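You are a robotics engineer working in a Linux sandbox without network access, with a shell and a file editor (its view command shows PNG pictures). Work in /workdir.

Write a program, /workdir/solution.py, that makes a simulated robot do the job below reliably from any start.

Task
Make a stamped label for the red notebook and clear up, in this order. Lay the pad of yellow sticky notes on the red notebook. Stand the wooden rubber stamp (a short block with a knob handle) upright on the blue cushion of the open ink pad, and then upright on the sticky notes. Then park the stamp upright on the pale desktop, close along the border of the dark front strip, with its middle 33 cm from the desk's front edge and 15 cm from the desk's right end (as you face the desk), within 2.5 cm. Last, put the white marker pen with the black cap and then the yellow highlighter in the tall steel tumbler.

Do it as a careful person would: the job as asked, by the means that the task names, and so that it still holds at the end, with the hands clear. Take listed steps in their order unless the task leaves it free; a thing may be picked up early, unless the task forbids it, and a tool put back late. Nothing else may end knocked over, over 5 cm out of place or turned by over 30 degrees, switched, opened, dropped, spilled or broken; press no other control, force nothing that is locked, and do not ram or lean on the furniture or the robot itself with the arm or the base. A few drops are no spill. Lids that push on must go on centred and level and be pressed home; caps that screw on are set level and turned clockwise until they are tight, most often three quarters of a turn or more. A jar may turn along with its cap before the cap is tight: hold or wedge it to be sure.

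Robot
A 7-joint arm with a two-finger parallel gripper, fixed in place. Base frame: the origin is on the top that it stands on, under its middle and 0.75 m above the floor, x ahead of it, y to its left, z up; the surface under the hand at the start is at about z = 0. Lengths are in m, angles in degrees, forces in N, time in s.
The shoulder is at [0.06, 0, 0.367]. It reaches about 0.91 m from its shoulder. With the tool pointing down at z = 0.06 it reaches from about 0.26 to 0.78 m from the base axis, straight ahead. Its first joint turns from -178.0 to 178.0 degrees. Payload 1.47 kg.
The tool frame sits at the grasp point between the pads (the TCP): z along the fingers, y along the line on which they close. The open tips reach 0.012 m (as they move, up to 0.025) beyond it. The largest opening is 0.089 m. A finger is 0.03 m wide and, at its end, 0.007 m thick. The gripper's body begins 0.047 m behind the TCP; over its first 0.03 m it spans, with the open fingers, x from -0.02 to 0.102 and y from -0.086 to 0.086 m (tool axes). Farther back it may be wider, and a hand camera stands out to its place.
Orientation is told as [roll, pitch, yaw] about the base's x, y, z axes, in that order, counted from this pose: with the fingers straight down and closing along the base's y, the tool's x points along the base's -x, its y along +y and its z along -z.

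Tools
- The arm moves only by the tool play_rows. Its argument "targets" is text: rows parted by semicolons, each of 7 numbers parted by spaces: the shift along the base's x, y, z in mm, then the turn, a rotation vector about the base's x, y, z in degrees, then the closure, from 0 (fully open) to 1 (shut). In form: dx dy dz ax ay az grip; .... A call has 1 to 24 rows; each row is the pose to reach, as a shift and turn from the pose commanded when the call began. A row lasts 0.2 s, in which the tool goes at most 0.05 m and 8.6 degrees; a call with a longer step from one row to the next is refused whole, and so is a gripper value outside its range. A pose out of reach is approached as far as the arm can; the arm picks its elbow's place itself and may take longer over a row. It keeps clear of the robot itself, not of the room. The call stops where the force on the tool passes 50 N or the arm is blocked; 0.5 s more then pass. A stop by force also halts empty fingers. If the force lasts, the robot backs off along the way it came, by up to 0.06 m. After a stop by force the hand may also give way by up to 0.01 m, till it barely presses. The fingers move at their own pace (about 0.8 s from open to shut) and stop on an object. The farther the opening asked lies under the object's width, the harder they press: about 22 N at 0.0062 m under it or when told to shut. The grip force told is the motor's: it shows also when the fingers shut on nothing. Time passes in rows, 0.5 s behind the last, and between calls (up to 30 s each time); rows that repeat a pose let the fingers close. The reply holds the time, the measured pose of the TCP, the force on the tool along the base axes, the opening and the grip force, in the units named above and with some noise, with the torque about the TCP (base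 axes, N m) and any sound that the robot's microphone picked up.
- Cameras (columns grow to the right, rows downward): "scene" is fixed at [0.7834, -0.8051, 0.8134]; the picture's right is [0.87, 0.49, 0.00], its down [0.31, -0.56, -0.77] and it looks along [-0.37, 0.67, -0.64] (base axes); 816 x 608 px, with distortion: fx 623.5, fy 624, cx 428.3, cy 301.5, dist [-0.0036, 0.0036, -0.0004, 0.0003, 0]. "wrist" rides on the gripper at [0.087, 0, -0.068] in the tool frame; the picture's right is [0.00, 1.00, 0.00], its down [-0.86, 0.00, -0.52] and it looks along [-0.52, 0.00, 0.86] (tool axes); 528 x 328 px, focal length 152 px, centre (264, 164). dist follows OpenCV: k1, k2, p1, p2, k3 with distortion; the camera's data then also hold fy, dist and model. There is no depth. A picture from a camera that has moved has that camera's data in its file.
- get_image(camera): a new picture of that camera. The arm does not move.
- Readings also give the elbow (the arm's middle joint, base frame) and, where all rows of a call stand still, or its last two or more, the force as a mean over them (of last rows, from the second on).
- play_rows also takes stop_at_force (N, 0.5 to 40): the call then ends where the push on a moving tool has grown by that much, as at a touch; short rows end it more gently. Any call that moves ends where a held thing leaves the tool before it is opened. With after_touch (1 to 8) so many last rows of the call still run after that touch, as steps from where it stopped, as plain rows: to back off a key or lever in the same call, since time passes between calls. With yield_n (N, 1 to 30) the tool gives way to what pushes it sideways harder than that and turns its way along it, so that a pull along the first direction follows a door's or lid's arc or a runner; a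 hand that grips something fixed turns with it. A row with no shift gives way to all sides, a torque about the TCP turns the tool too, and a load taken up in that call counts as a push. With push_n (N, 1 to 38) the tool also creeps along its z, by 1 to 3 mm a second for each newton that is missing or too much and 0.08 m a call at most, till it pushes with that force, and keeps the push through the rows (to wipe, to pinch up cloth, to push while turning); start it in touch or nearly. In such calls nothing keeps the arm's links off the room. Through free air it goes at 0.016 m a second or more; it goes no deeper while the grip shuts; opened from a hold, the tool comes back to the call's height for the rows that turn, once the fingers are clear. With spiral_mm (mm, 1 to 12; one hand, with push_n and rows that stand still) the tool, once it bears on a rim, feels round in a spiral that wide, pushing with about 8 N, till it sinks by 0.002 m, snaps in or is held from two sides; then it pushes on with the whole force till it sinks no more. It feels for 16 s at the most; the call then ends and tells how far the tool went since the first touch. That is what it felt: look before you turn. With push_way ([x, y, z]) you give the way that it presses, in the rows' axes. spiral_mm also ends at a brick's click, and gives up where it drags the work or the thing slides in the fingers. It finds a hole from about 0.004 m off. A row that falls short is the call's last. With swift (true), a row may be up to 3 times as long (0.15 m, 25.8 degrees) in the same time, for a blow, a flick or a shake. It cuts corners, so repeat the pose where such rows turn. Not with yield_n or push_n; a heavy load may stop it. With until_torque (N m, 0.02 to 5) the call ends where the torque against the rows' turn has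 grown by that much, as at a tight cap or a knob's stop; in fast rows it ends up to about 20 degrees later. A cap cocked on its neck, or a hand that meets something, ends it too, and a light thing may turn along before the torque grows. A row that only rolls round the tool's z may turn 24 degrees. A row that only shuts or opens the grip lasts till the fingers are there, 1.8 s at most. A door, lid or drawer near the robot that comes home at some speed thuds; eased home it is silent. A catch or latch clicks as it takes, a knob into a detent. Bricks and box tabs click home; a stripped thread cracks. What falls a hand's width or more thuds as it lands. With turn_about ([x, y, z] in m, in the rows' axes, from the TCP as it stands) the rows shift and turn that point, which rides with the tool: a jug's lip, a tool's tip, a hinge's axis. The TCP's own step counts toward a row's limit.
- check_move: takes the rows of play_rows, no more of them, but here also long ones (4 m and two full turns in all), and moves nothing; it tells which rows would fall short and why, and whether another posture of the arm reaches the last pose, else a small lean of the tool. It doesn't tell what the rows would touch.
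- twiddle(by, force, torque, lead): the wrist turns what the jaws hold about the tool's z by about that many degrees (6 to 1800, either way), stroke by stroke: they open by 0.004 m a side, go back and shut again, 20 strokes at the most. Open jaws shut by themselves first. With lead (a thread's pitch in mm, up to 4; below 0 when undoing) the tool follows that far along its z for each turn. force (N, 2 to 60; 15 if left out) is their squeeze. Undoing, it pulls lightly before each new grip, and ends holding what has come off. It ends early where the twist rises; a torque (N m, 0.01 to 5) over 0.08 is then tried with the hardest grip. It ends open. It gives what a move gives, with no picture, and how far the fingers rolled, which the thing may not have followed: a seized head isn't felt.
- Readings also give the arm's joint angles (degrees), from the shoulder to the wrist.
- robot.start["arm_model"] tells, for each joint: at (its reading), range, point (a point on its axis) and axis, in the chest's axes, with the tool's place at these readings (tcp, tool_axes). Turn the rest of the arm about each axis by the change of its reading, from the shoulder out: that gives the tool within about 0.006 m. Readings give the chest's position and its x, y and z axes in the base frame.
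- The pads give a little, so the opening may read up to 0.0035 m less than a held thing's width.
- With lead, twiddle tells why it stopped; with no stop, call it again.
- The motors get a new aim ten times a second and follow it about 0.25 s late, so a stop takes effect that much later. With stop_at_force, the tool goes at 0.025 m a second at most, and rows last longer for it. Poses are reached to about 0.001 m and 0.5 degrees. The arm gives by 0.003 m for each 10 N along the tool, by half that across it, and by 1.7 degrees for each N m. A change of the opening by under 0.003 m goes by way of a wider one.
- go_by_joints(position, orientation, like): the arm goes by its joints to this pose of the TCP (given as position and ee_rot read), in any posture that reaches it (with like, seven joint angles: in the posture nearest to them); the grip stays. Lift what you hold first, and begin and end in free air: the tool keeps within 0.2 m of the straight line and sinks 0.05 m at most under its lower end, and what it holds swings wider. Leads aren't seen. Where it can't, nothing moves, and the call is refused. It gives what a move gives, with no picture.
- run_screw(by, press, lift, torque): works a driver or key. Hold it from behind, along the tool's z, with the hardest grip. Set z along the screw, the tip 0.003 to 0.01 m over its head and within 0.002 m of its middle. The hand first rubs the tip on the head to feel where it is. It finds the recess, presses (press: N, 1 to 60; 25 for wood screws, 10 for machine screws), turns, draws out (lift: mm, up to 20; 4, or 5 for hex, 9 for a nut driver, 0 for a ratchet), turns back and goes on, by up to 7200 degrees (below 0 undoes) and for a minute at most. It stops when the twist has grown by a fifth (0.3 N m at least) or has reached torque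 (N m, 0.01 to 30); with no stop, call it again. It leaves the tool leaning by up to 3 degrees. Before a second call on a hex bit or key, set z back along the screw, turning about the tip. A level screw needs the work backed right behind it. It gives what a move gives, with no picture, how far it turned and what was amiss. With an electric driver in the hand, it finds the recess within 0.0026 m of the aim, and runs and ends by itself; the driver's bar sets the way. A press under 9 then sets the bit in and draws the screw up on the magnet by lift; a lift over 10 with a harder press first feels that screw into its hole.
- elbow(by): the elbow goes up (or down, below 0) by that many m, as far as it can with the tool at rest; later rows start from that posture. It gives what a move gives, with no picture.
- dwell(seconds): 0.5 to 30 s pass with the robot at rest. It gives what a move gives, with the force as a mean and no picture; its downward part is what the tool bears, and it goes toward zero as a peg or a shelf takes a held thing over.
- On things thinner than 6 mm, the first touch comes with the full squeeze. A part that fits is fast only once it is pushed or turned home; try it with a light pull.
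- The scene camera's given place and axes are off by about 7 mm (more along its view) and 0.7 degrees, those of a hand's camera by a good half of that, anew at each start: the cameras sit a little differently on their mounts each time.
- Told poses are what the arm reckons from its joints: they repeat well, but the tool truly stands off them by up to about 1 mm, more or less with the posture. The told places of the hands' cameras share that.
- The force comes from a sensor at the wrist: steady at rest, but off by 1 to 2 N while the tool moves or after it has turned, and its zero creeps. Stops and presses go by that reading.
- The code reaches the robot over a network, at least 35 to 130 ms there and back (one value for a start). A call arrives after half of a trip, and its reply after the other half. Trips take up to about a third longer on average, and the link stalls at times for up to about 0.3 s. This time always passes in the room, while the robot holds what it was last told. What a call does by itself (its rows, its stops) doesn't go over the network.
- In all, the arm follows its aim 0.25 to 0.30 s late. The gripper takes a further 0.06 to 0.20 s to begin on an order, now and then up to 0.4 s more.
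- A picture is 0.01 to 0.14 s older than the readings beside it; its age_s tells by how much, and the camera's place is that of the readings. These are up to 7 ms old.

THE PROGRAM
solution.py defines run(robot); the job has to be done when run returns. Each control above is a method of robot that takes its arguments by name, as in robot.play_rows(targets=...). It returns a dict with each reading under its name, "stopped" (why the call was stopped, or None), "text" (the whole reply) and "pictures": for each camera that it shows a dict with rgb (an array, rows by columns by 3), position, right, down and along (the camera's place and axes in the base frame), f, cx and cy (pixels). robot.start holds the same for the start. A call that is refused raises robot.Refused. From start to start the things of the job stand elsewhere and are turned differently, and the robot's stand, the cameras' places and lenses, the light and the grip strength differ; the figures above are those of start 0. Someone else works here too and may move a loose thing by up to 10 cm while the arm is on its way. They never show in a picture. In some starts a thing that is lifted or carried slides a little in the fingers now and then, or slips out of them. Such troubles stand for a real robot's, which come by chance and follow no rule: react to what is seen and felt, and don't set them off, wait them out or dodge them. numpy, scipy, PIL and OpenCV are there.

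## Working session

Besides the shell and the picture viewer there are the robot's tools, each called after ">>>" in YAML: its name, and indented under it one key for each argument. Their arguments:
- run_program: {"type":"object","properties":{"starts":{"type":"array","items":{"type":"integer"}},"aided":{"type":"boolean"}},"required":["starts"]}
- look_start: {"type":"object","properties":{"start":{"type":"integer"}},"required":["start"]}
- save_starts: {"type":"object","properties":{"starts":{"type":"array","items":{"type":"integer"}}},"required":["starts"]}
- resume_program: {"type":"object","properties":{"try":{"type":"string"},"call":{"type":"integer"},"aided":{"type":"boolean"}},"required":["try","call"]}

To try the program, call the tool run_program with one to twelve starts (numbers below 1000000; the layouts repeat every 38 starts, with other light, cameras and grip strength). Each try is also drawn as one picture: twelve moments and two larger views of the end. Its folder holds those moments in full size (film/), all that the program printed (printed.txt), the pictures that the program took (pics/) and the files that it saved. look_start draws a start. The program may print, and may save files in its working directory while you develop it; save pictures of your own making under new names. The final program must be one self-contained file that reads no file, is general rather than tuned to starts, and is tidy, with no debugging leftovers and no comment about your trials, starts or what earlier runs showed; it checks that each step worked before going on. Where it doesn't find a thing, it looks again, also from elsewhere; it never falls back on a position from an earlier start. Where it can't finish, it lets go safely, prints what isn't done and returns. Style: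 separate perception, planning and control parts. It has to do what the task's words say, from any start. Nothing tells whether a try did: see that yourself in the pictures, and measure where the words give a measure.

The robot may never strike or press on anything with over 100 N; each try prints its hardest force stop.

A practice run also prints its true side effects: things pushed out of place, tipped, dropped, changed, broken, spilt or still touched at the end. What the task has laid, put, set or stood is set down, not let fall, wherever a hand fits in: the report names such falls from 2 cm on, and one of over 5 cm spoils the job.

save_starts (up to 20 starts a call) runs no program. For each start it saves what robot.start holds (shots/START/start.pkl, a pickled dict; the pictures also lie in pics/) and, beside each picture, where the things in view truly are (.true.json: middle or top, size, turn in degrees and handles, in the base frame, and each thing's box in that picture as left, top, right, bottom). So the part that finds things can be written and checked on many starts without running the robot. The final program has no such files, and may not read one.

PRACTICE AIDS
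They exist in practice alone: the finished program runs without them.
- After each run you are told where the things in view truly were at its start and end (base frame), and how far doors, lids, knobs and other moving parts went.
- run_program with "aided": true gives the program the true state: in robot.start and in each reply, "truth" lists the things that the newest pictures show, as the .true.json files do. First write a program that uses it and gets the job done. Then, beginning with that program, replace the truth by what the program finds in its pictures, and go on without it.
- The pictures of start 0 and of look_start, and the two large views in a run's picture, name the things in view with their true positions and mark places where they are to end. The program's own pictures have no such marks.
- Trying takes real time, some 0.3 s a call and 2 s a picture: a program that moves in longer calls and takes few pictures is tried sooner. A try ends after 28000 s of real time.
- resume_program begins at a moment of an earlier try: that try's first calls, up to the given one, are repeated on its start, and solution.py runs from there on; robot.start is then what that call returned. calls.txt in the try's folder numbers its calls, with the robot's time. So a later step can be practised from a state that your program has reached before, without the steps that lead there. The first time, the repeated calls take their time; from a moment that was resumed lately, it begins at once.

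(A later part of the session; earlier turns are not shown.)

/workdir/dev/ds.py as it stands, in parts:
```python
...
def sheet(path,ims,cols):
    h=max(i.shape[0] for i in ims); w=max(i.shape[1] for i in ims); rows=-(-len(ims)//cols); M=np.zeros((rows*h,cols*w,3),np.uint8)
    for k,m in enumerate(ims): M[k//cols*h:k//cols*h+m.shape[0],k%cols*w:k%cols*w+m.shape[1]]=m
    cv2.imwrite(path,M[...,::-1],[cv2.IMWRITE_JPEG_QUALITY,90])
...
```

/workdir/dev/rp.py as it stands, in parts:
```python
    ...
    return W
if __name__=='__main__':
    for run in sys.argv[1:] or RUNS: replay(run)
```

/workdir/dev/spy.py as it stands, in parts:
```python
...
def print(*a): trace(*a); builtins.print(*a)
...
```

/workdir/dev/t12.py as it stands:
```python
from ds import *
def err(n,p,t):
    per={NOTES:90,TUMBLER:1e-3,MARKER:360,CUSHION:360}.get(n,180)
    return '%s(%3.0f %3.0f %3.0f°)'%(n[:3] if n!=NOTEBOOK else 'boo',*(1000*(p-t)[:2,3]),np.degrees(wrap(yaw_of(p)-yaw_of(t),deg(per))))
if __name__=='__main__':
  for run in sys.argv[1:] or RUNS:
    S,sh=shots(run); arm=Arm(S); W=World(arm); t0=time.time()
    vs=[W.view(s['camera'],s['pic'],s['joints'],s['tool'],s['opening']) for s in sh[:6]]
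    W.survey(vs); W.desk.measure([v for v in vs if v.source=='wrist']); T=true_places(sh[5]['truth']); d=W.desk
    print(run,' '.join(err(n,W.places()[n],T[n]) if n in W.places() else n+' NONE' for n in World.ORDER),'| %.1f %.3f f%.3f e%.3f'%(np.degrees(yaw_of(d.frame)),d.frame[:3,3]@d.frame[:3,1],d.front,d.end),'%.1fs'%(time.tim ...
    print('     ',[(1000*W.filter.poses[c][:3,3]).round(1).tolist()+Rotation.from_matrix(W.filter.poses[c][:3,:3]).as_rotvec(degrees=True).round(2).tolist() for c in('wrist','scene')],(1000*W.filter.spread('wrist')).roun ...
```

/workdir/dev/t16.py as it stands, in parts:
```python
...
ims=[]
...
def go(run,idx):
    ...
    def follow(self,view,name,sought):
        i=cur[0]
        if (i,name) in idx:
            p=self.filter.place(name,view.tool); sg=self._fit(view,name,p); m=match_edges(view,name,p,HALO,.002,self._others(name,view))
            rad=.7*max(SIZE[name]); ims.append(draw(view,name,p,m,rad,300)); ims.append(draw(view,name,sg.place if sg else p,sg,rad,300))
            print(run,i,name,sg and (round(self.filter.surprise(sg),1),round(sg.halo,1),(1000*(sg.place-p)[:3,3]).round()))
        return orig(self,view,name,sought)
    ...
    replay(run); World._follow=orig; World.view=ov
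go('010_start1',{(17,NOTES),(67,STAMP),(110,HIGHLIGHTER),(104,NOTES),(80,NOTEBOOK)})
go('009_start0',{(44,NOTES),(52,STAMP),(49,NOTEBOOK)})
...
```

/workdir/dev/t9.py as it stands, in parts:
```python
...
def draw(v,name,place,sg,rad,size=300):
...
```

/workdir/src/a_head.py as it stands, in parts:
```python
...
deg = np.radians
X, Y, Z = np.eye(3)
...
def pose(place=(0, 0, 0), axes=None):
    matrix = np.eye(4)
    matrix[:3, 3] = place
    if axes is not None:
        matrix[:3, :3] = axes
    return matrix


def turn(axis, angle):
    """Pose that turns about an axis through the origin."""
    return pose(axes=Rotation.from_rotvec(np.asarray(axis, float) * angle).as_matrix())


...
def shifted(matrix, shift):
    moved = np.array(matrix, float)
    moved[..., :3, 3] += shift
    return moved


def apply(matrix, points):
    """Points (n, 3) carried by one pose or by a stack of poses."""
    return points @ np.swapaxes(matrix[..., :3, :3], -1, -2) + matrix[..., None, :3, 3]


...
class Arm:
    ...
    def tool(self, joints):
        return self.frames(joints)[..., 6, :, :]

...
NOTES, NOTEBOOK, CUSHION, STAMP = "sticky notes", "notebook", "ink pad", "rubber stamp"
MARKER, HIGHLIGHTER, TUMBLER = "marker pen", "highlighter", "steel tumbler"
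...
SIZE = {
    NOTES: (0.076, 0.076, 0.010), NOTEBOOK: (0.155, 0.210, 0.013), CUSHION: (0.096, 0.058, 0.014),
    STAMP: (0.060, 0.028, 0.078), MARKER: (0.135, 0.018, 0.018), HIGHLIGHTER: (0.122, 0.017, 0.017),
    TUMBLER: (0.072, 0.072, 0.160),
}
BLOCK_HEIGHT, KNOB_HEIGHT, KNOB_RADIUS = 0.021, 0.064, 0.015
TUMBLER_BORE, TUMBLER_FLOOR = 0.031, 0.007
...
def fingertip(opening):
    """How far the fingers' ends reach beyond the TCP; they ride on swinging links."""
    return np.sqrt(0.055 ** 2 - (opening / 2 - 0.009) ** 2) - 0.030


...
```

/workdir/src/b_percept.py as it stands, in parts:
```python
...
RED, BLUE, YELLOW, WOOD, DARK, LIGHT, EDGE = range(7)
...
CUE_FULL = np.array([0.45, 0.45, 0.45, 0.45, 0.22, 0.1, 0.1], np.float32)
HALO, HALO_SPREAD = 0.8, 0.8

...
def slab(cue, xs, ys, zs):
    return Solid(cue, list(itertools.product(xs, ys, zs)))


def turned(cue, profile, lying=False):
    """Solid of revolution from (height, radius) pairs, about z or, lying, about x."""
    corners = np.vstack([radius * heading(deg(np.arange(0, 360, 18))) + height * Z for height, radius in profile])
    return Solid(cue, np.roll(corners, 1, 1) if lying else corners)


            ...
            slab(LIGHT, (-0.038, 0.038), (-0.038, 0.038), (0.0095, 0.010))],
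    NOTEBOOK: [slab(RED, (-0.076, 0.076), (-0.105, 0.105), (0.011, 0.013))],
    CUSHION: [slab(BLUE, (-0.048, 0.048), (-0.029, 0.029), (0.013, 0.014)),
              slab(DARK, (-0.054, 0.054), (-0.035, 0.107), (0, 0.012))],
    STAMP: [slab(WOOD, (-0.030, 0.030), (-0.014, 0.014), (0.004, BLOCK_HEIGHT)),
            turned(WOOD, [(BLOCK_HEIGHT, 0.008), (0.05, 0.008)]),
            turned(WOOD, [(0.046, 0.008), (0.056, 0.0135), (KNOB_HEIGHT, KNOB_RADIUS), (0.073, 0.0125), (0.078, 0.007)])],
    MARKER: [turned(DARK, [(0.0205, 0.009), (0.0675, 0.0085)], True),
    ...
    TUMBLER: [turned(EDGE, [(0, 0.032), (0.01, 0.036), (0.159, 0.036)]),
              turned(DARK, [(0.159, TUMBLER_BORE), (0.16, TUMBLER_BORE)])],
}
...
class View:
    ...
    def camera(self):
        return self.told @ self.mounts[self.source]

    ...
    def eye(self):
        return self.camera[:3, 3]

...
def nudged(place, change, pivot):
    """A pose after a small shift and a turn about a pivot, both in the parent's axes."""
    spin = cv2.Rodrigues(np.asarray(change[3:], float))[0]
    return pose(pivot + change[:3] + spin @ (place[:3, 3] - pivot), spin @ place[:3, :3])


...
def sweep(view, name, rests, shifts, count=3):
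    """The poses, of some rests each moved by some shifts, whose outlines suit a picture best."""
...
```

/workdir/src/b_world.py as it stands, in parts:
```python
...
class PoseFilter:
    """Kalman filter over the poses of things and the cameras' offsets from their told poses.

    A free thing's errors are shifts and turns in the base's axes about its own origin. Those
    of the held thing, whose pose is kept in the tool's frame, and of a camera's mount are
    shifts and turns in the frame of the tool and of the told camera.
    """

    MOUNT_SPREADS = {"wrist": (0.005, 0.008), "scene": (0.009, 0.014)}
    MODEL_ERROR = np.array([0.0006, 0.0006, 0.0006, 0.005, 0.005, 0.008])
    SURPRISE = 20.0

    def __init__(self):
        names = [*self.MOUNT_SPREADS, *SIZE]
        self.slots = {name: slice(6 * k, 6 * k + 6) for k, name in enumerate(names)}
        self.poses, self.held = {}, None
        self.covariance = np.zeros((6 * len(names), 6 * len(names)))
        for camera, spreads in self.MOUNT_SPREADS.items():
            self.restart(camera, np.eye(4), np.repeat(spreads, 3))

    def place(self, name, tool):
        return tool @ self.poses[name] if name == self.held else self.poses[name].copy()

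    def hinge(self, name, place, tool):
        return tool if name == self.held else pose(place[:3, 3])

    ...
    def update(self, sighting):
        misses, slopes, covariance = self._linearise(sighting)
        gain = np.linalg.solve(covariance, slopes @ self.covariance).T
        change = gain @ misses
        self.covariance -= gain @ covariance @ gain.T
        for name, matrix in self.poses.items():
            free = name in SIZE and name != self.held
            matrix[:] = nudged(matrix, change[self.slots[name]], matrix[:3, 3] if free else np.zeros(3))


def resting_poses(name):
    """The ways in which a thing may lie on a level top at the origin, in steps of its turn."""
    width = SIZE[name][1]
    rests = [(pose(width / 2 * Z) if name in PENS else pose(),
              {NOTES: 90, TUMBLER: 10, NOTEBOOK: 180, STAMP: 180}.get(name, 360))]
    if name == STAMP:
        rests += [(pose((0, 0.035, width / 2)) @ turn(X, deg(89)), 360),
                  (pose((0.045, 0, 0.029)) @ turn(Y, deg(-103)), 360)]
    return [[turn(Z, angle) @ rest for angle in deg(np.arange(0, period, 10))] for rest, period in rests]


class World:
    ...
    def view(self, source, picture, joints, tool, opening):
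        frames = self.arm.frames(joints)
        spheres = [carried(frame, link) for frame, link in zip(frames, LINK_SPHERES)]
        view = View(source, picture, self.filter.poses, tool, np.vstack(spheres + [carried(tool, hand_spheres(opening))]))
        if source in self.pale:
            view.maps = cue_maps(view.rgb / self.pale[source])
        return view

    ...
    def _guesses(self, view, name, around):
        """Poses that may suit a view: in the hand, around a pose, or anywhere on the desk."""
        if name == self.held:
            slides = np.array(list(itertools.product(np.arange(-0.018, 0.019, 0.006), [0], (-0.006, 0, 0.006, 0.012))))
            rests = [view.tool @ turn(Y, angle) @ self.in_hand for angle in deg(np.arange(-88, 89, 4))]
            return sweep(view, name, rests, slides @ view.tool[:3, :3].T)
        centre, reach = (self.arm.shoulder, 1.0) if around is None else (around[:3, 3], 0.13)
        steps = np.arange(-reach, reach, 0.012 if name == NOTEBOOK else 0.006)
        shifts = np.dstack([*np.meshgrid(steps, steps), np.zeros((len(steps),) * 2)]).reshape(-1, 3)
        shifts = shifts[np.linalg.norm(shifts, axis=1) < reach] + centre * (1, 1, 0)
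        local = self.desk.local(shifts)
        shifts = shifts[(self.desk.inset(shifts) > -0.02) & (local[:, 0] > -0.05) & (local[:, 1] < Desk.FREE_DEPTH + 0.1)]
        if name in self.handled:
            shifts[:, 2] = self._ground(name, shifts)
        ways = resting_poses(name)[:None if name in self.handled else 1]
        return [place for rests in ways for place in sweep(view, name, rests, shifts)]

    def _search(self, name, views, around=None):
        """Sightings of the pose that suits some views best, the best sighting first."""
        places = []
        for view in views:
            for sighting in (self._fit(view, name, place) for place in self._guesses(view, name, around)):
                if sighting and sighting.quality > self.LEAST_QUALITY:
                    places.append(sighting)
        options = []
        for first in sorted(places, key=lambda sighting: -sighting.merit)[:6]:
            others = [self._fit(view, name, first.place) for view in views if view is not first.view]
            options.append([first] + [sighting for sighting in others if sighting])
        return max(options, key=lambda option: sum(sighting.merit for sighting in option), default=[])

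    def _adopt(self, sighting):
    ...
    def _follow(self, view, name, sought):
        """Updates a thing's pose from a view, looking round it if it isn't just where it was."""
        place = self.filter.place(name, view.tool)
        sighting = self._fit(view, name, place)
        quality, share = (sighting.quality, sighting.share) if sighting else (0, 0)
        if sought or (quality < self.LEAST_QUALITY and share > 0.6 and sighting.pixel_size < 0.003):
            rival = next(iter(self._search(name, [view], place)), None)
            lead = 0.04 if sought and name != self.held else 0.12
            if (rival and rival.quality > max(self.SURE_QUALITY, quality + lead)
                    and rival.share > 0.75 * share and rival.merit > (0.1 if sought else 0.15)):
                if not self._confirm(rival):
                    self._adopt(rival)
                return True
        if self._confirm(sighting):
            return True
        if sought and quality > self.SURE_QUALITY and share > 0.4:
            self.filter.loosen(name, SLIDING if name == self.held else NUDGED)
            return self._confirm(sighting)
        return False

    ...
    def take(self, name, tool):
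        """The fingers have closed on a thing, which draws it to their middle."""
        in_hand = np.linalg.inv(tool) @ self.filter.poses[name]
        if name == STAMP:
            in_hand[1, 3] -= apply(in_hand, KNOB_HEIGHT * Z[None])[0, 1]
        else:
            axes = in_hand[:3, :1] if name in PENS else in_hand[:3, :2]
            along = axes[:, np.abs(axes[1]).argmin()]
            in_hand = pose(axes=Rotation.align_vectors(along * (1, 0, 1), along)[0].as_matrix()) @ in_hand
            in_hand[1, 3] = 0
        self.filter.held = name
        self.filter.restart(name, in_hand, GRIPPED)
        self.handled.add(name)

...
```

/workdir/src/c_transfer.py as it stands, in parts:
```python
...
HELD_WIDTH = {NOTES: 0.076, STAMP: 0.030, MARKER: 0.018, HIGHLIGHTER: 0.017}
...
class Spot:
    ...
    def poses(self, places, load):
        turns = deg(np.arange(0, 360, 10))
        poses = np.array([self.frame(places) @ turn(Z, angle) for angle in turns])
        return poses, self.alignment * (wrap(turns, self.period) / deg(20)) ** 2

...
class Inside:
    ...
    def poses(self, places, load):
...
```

```bash
cd /workdir && python - <<'E'
p='src/b_percept.py'; s=open(p).read()
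s=s.replace("(-0.076, 0.076), (-0.105, 0.105)","(-0.076, 0.076), (-0.106, 0.106)")
s=s.replace("slab(BLUE, (-0.048, 0.048), (-0.029, 0.029), (0.013, 0.014))","slab(BLUE, (-0.049, 0.049), (-0.030, 0.030), (0.013, 0.014))")
s=s.replace("(-0.035, 0.107), (0, 0.012)","(-0.036, 0.107), (0, 0.012)")
s=s.replace("0.0205","0.0195").replace("[(BLOCK_HEIGHT, 0.008), (0.05, 0.008)]","[(BLOCK_HEIGHT, 0.007), (0.05, 0.007)]")
s=s.replace("[(0.046, 0.008), (0.056, 0.0135), (KNOB_HEIGHT, KNOB_RADIUS), (0.073, 0.0125), (0.078, 0.007)]","[(0.046, 0.007), (0.056, 0.0125), (KNOB_HEIGHT, KNOB_RADIUS), (0.073, 0.013), (0.078, 0.009)]")
s=s.replace("turned(DARK, [(0.159, TUMBLER_BORE), (0.16, TUMBLER_BORE)])","turned(DARK, [(0.159, 0.033), (0.16, 0.033)])")
s=s.replace("HALO, HALO_SPREAD = 0.8, 0.8","HALO, HALO_SPREAD = 0.5, 0.8")
open(p,'w').write(s)
p='src/b_world.py'; s=open(p).read()
s=s.replace('''    A free thing's errors are shifts and turns in the base's axes about its own origin. Those
    of the held thing, whose pose is kept in the tool's frame, and of a camera's mount are
    shifts and turns in the frame of the tool and of the told camera.''','''    The errors are small shifts and turns: a free thing's in the base's axes about its origin,
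    a camera's in its told frame, and the held thing's, whose pose is kept relative to the tool,
    in the tool's axes about the point where the pads touch it.''')
s=s.replace("self.poses, self.held = {}, None","self.poses, self.held, self.contact = {}, None, None")
s=s.replace("return tool if name == self.held else pose(place[:3, 3])","return tool @ pose(self.contact) if name == self.held else pose(place[:3, 3])")
s=s.replace('''            free = name in SIZE and name != self.held
            matrix[:] = nudged(matrix, change[self.slots[name]], matrix[:3, 3] if free else np.zeros(3))''','''            pivot = self.hinge(name, matrix, np.eye(4))[:3, 3] if name in SIZE else np.zeros(3)
            self.poses[name] = nudged(matrix, change[self.slots[name]], pivot)''')
s=s.replace('''            rests = [view.tool @ turn(Y, angle) @ self.in_hand for angle in deg(np.arange(-88, 89, 4))]
            return sweep(view, name, rests, slides @ view.tool[:3, :3].T)''','''            contact = self.filter.contact
            rests = [view.tool @ nudged(self.in_hand, np.append(np.zeros(3), angle * Y), contact)
                     for angle in deg(np.arange(-90, 91, 3))]
            return sweep(view, name, rests, np.zeros((1, 3))) + sweep(view, name, rests, slides @ view.tool[:3, :3].T)''')
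s=s.replace('''        return max(options, key=lambda option: sum(sighting.merit for sighting in option), default=[])
''','''        return max(options, key=lambda option: sum(map(self._appeal, option)), default=[])

    def _appeal(self, sighting):
        """A sighting's merit, less a charge for how far it has the held thing slide between the pads."""
        if sighting.name != self.held:
            return sighting.merit
        motion = np.linalg.inv(sighting.view.tool) @ sighting.place @ np.linalg.inv(self.in_hand)
        return sighting.merit - 6 * np.linalg.norm(apply(motion, self.filter.contact[None]) - self.filter.contact)
''')
s=s.replace('''            lead = 0.04 if sought and name != self.held else 0.12
            if (rival and rival.quality > max(self.SURE_QUALITY, quality + lead)
                    and rival.share > 0.75 * share and rival.merit > (0.1 if sought else 0.15)):''','''            lead = 0.04 if sought and name != self.held else 0.15
            if (rival and rival.quality > max(self.SURE_QUALITY, quality + lead)
                    and rival.share > 0.75 * share and self._appeal(rival) > (0.1 if sought else 0.15)):''')
s=s.replace('''        if name == STAMP:
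            in_hand[1, 3] -= apply(in_hand, KNOB_HEIGHT * Z[None])[0, 1]
        else:''','''        if name == STAMP:
            knob = apply(in_hand, KNOB_HEIGHT * Z[None])[0]
            in_hand, contact = shifted(in_hand, -knob[1] * Y), knob * (1, 0, 1)
        else:
            contact = (fingertip(HELD_WIDTH[name]) - 0.008) * Z''')
s=s.replace("        self.filter.held = name\n","        self.filter.held, self.filter.contact = name, contact\n")
open(p,'w').write(s)
E
cd dev; (python rp.py 009_start0 010_start1 010_start2 010_start3 010_start6 011_start10 > o1.txt 2>&1 &); python rp.py 011_start12 011_start13 011_start19 011_start34 011_start4 011_start5 011_start7 > o2.txt 2>&1; sleep 10; cat o1.txt o2.txt
```

```text
009_start0 boo( -0   1   0°) sti( -0  -1  -0°) ink( -0  -1   0°) hig( -2  -1  -0°) rub( -0  -1  -2°) ste( -0  -1  -0°) mar(  0  -1  -0°) | 0.0 -0.075 f-0.322 e0.900 16.9s
     TAKE sti( -1  -1  -0°) TAKE rub( -1   0  -2°) TAKE rub(  0   0  -0°) ADOPT[52 sticky q0.86 s0.57 d2] TAKE rub( -1   1   1°) TAKE mar( -0  -0  -0°) TAKE hig( -2   2   1°) ADOPT[108 highli q0.89 s1.00 d25] held[108 highli w 26mm] held[109 highli s 26mm unseen] held[111 highli w 26mm] | 30s [ 1.3 -0.1 -4.7]
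010_start1 boo(  3   0   0°) sti( -1  -0   0°) ink( -0  -2  -1°) hig( -1  -2  -0°) rub( -0  -1  -1°) ste( -0  -1   0°) mar( -1   0  -0°) | 0.0 -0.076 f-0.322 e0.952 19.5s
     TAKE sti( -1   0   0°) TAKE rub(  1  -0  -1°) TAKE rub(  2  -1  -2°) TAKE rub(  2  -1  -1°) TAKE mar( -1   0   0°) TAKE hig(  0   0   0°) | 30s [-0.3 -2.3  5. ]
010_start2 boo(  0  -3  -0°) sti( -2  -1  -1°) ink( -1  -2  -0°) hig( -2   2   0°) rub( -2   1   1°) ste( -1  -1   0°) mar( -2  -1  -0°) | 0.0 -0.076 f-0.322 e0.949 19.7s
     ADOPT[9 sticky q0.96 s1.00 d87] TAKE sti( -2  -1  -0°) ADOPT[17 sticky q0.92 s0.95 d12] TAKE sti( -2  -1  -0°) TAKE sti( -2  -2  -1°) TAKE rub( -2   1   1°) TAKE rub(  1   1  -1°) TAKE rub( -1  -0  -0°) TAKE mar( -2  -1   0°) TAKE hig( -1   2   0°) | 34s [-1.2 -1.1 -7.9]
010_start3 boo( -2  -5   0°) sti( -2  -2  -0°) ink( -1  -1  -0°) hig( -3   0   0°) rub( -2  -1  -1°) ste( -0  -1  -0°) mar( -1  -1  -1°) | -0.2 -0.072 f-0.322 e0.948 18.4s
     TAKE sti( -1  -2  -0°) TAKE rub( -2  -0  -1°) TAKE rub( -1  -0   1°) TAKE rub( -1  -1   1°) TAKE mar( -1  -1  -0°) unseen[104 steel ] TAKE hig( -1   1   0°) | 33s [2.1 0.9 1.2]
010_start6 boo( -3  -1  -0°) sti(  1  -3  -0°) ink(  0  -1   0°) hig( -3  -0  -0°) rub(  1  -3  -0°) ste( -2   1  -0°) mar( -3  -0  -0°) | 0.0 -0.077 f-0.322 e0.952 20.2s
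     TAKE sti( -0  -1  -0°) held[18 sticky w 6mm] held[19 sticky s 6mm] TAKE rub(  0  -3   0°) TAKE rub( -0  -1   1°) | 28s [0.5 0.1 4.2]
011_start10 boo(  3  -5  -0°) sti( -3  -2  -1°) ink(  0  -3  -0°) hig( -2   1  -0°) rub( -3  -0  -1°) ste( -0  -0  -0°) mar(  0   0  -1°) | -0.2 -0.074 f-0.322 e0.950 19.9s
     TAKE sti( -3  -1  -1°) TAKE rub( -3   0   0°) TAKE rub( -0  -1   0°) TAKE rub(  0  -0   1°) TAKE mar(  1  -1  -0°) held[93 marker w 5mm] unseen[112 highli] ADOPT[115 highli q0.85 s1.00 d52] TAKE hig(  0   0   0°) held[121 highli w 9mm] held[124 highli w 5mm] | 35s [ 1.3  1.6 -1.8]
011_start12 boo( -2  -4   0°) sti(  1  -1   0°) ink(  2  -2   0°) hig( -4  -2   1°) rub(  1  -2  -1°) ste(  1  -1  -0°) mar( -0   1  -0°) | 0.2 -0.081 f-0.322 e0.904 14.7s
     ADOPT[12 sticky q0.99 s0.97 d76] TAKE sti( -0  -2   0°) TAKE rub(  1  -1   1°) TAKE rub(  1   1  -0°) held[56 rubber w 5mm] held[58 rubber w 5mm] TAKE rub( -1  -2   1°) TAKE mar( -0   0  -0°) TAKE hig( -0  -1   0°) held[116 highli w 4mm] held[123 highli w 5mm] held[124 highli s 4mm] | 28s [ 3.5 -2.5 -8.5]
011_start13 boo(  3  -6   0°) sti(  0  -2   0°) ink( -0  -0   0°) hig( -1  -3  -0°) rub( -1  -0  -4°) ste( -1  -1  -0°) mar( -1  -2  -0°) | 0.0 -0.077 f-0.322 e0.950 19.3s
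     TAKE sti(  0  -2   0°) TAKE rub( -1  -0  -1°) TAKE rub(  0  -0  -1°) TAKE rub( -1  -1  -1°) TAKE mar( -1  -2   0°) TAKE hig( -0  -2  -0°) ADOPT[114 highli q0.88 s1.00 d134] TAKE hig( -2  -2  -0°) ADOPT[127 highli q0.82 s0.89 d10] ADOPT[139 highli q0.86 s1.00 d7] TAKE hig( -2  -2  -0°) held[145 highli w 5mm] | 33s [-2.7 -3.6 -2.5]
011_start19 boo( -1  -0  -0°) sti(  1  -4   1°) ink( -0   1  -0°) hig( -1   1  -0°) rub( -1   1   0°) ste( -2   2  -0°) mar(  0   1   0°) | 0.0 -0.075 f-0.326 e1.052 15.7s
     TAKE sti( -1  -1   0°) TAKE rub(  1   0   0°) TAKE rub(  1   0   0°) held[56 rubber w 5mm] | 22s [4.2 0.5 4.2]
011_start34 boo( -2  -3   0°) sti(  1  -1  -0°) ink( -0  -0  -0°) hig(  1   0   1°) rub( -0  -0  -0°) ste(  1  -1   0°) mar(  1  -0  -1°) | -45.0 -0.075 f-0.326 e1.004 16.0s
     TAKE sti(  0  -0  -0°) TAKE rub( -0   0  -1°) TAKE rub( -1   1   1°) | 22s [-1.  -1.   9.5]
011_start4 boo( -1   0   0°) sti(  0   0   0°) ink( -0   1   0°) hig(  0   1  -0°) rub( -1   0   1°) ste(  0   1  -0°) mar(  2   0  -0°) | 0.2 -0.077 f-0.322 e1.002 18.5s
     TAKE sti( -1   1  -0°) TAKE rub(  0   3   1°) held[33 rubber w 4mm] TAKE rub( -1   2   1°) | 25s [-0.1 -2.4  9.4]
011_start5 boo( -3   0   0°) sti( -1   0  -1°) ink( -1  -0   0°) hig(  0  -2   0°) rub( -1  -0   0°) ste( -1   0   0°) mar( -1  -1   0°) | 0.2 -0.078 f-0.322 e1.002 21.7s
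     TAKE sti( -1  -1  -0°) TAKE rub( -0   1   0°) TAKE rub( -0   0   1°) | 31s [0.8 0.9 0.6]
011_start7 boo(  0  -0  -0°) sti( -3  -1  -1°) ink(  1  -2   0°) hig( -2   1  -0°) rub( -3  -4  -1°) ste(  1   1   0°) mar(  1   3  -1°) | -0.2 -0.075 f-0.318 e0.900 15.8s
     TAKE sti( -3  -1  -1°) TAKE rub( -2  -2  -0°) ADOPT[35 rubber q0.90 s0.64 d3] held[35 rubber w 9mm] held[37 rubber w 9mm] ADOPT[38 rubber q0.93 s0.67 d6] TAKE rub( -1  -1   0°) TAKE rub( -2   0   1°) TAKE mar( -1   1  -1°) TAKE hig( -3  -0  -0°) held[113 highli w 5mm] | 31s [-0.8  0.6 -5.6]
```

```bash
cd /workdir/dev && python - <<'E'
s=open('t16.py').read()
s=s[:s.index("go('010_start1'")]
s=s.replace("            print(run,i,name","            rv=next(iter(self._search(name,[view],p)),None); ims.append(draw(view,name,rv.place if rv else p,rv,rad,300))\n            print(run,i,name")
s+="""
if __name__=='__main__':
  go('009_start0',{(108,HIGHLIGHTER),(109,HIGHLIGHTER),(111,HIGHLIGHTER),(52,NOTES)})
  go('011_start7',{(35,STAMP),(38,STAMP)})
  go('010_start3',{(104,TUMBLER)})
  go('010_start6',{(18,NOTES)})
  sheet('v.jpg',ims,6)
"""
open('t16.py','w').write(s)
E
python t16.py | grep -v TAKE
```

```text
009_start0 boo( -0   1   0°) sti( -0  -1  -0°) ink( -0  -1   0°) hig( -2  -1  -0°) rub( -0  -1  -2°) ste( -0  -1  -0°) mar(  0  -1  -0°) | 0.0 -0.075 f-0.322 e0.900 13.6s
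009_start0 52 sticky notes (np.float64(1.1), np.float64(-0.4), array([ 0., -1., -0.]))
009_start0 108 highlighter (np.float64(24.3), np.float64(0.5), array([-1., -3., -0.]))
009_start0 109 highlighter (np.float64(7.1), np.float64(0.4), array([1., 1., 0.]))
009_start0 111 highlighter (np.float64(1.6), np.float64(0.1), array([ 0.,  1., -1.]))
011_start7 boo(  0  -0  -0°) sti( -3  -1  -1°) ink(  1  -2   0°) hig( -2   1  -0°) rub( -3  -4  -1°) ste(  1   1   0°) mar(  1   3  -1°) | -0.2 -0.075 f-0.318 e0.900 17.2s
011_start7 35 rubber stamp (np.float64(1.2), np.float64(0.7), array([2., 2., 0.]))
011_start7 38 rubber stamp (np.float64(1.4), np.float64(0.1), array([ 2., -1., -2.]))
010_start3 boo( -2  -5   0°) sti( -2  -2  -0°) ink( -1  -1  -0°) hig( -3   0   0°) rub( -2  -1  -1°) ste( -0  -1  -0°) mar( -1  -1  -1°) | -0.2 -0.072 f-0.322 e0.948 12.8s
010_start3 104 steel tumbler (np.float64(27.7), np.float64(0.5), array([-0., -0.,  0.]))
010_start6 boo( -3  -1  -0°) sti(  1  -3  -0°) ink(  0  -1   0°) hig( -3  -0  -0°) rub(  1  -3  -0°) ste( -2   1  -0°) mar( -3  -0  -0°) | 0.0 -0.077 f-0.322 e0.952 13.1s
010_start6 18 sticky notes (np.float64(16.3), np.float64(-0.3), array([-0., -1., -5.]))
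```

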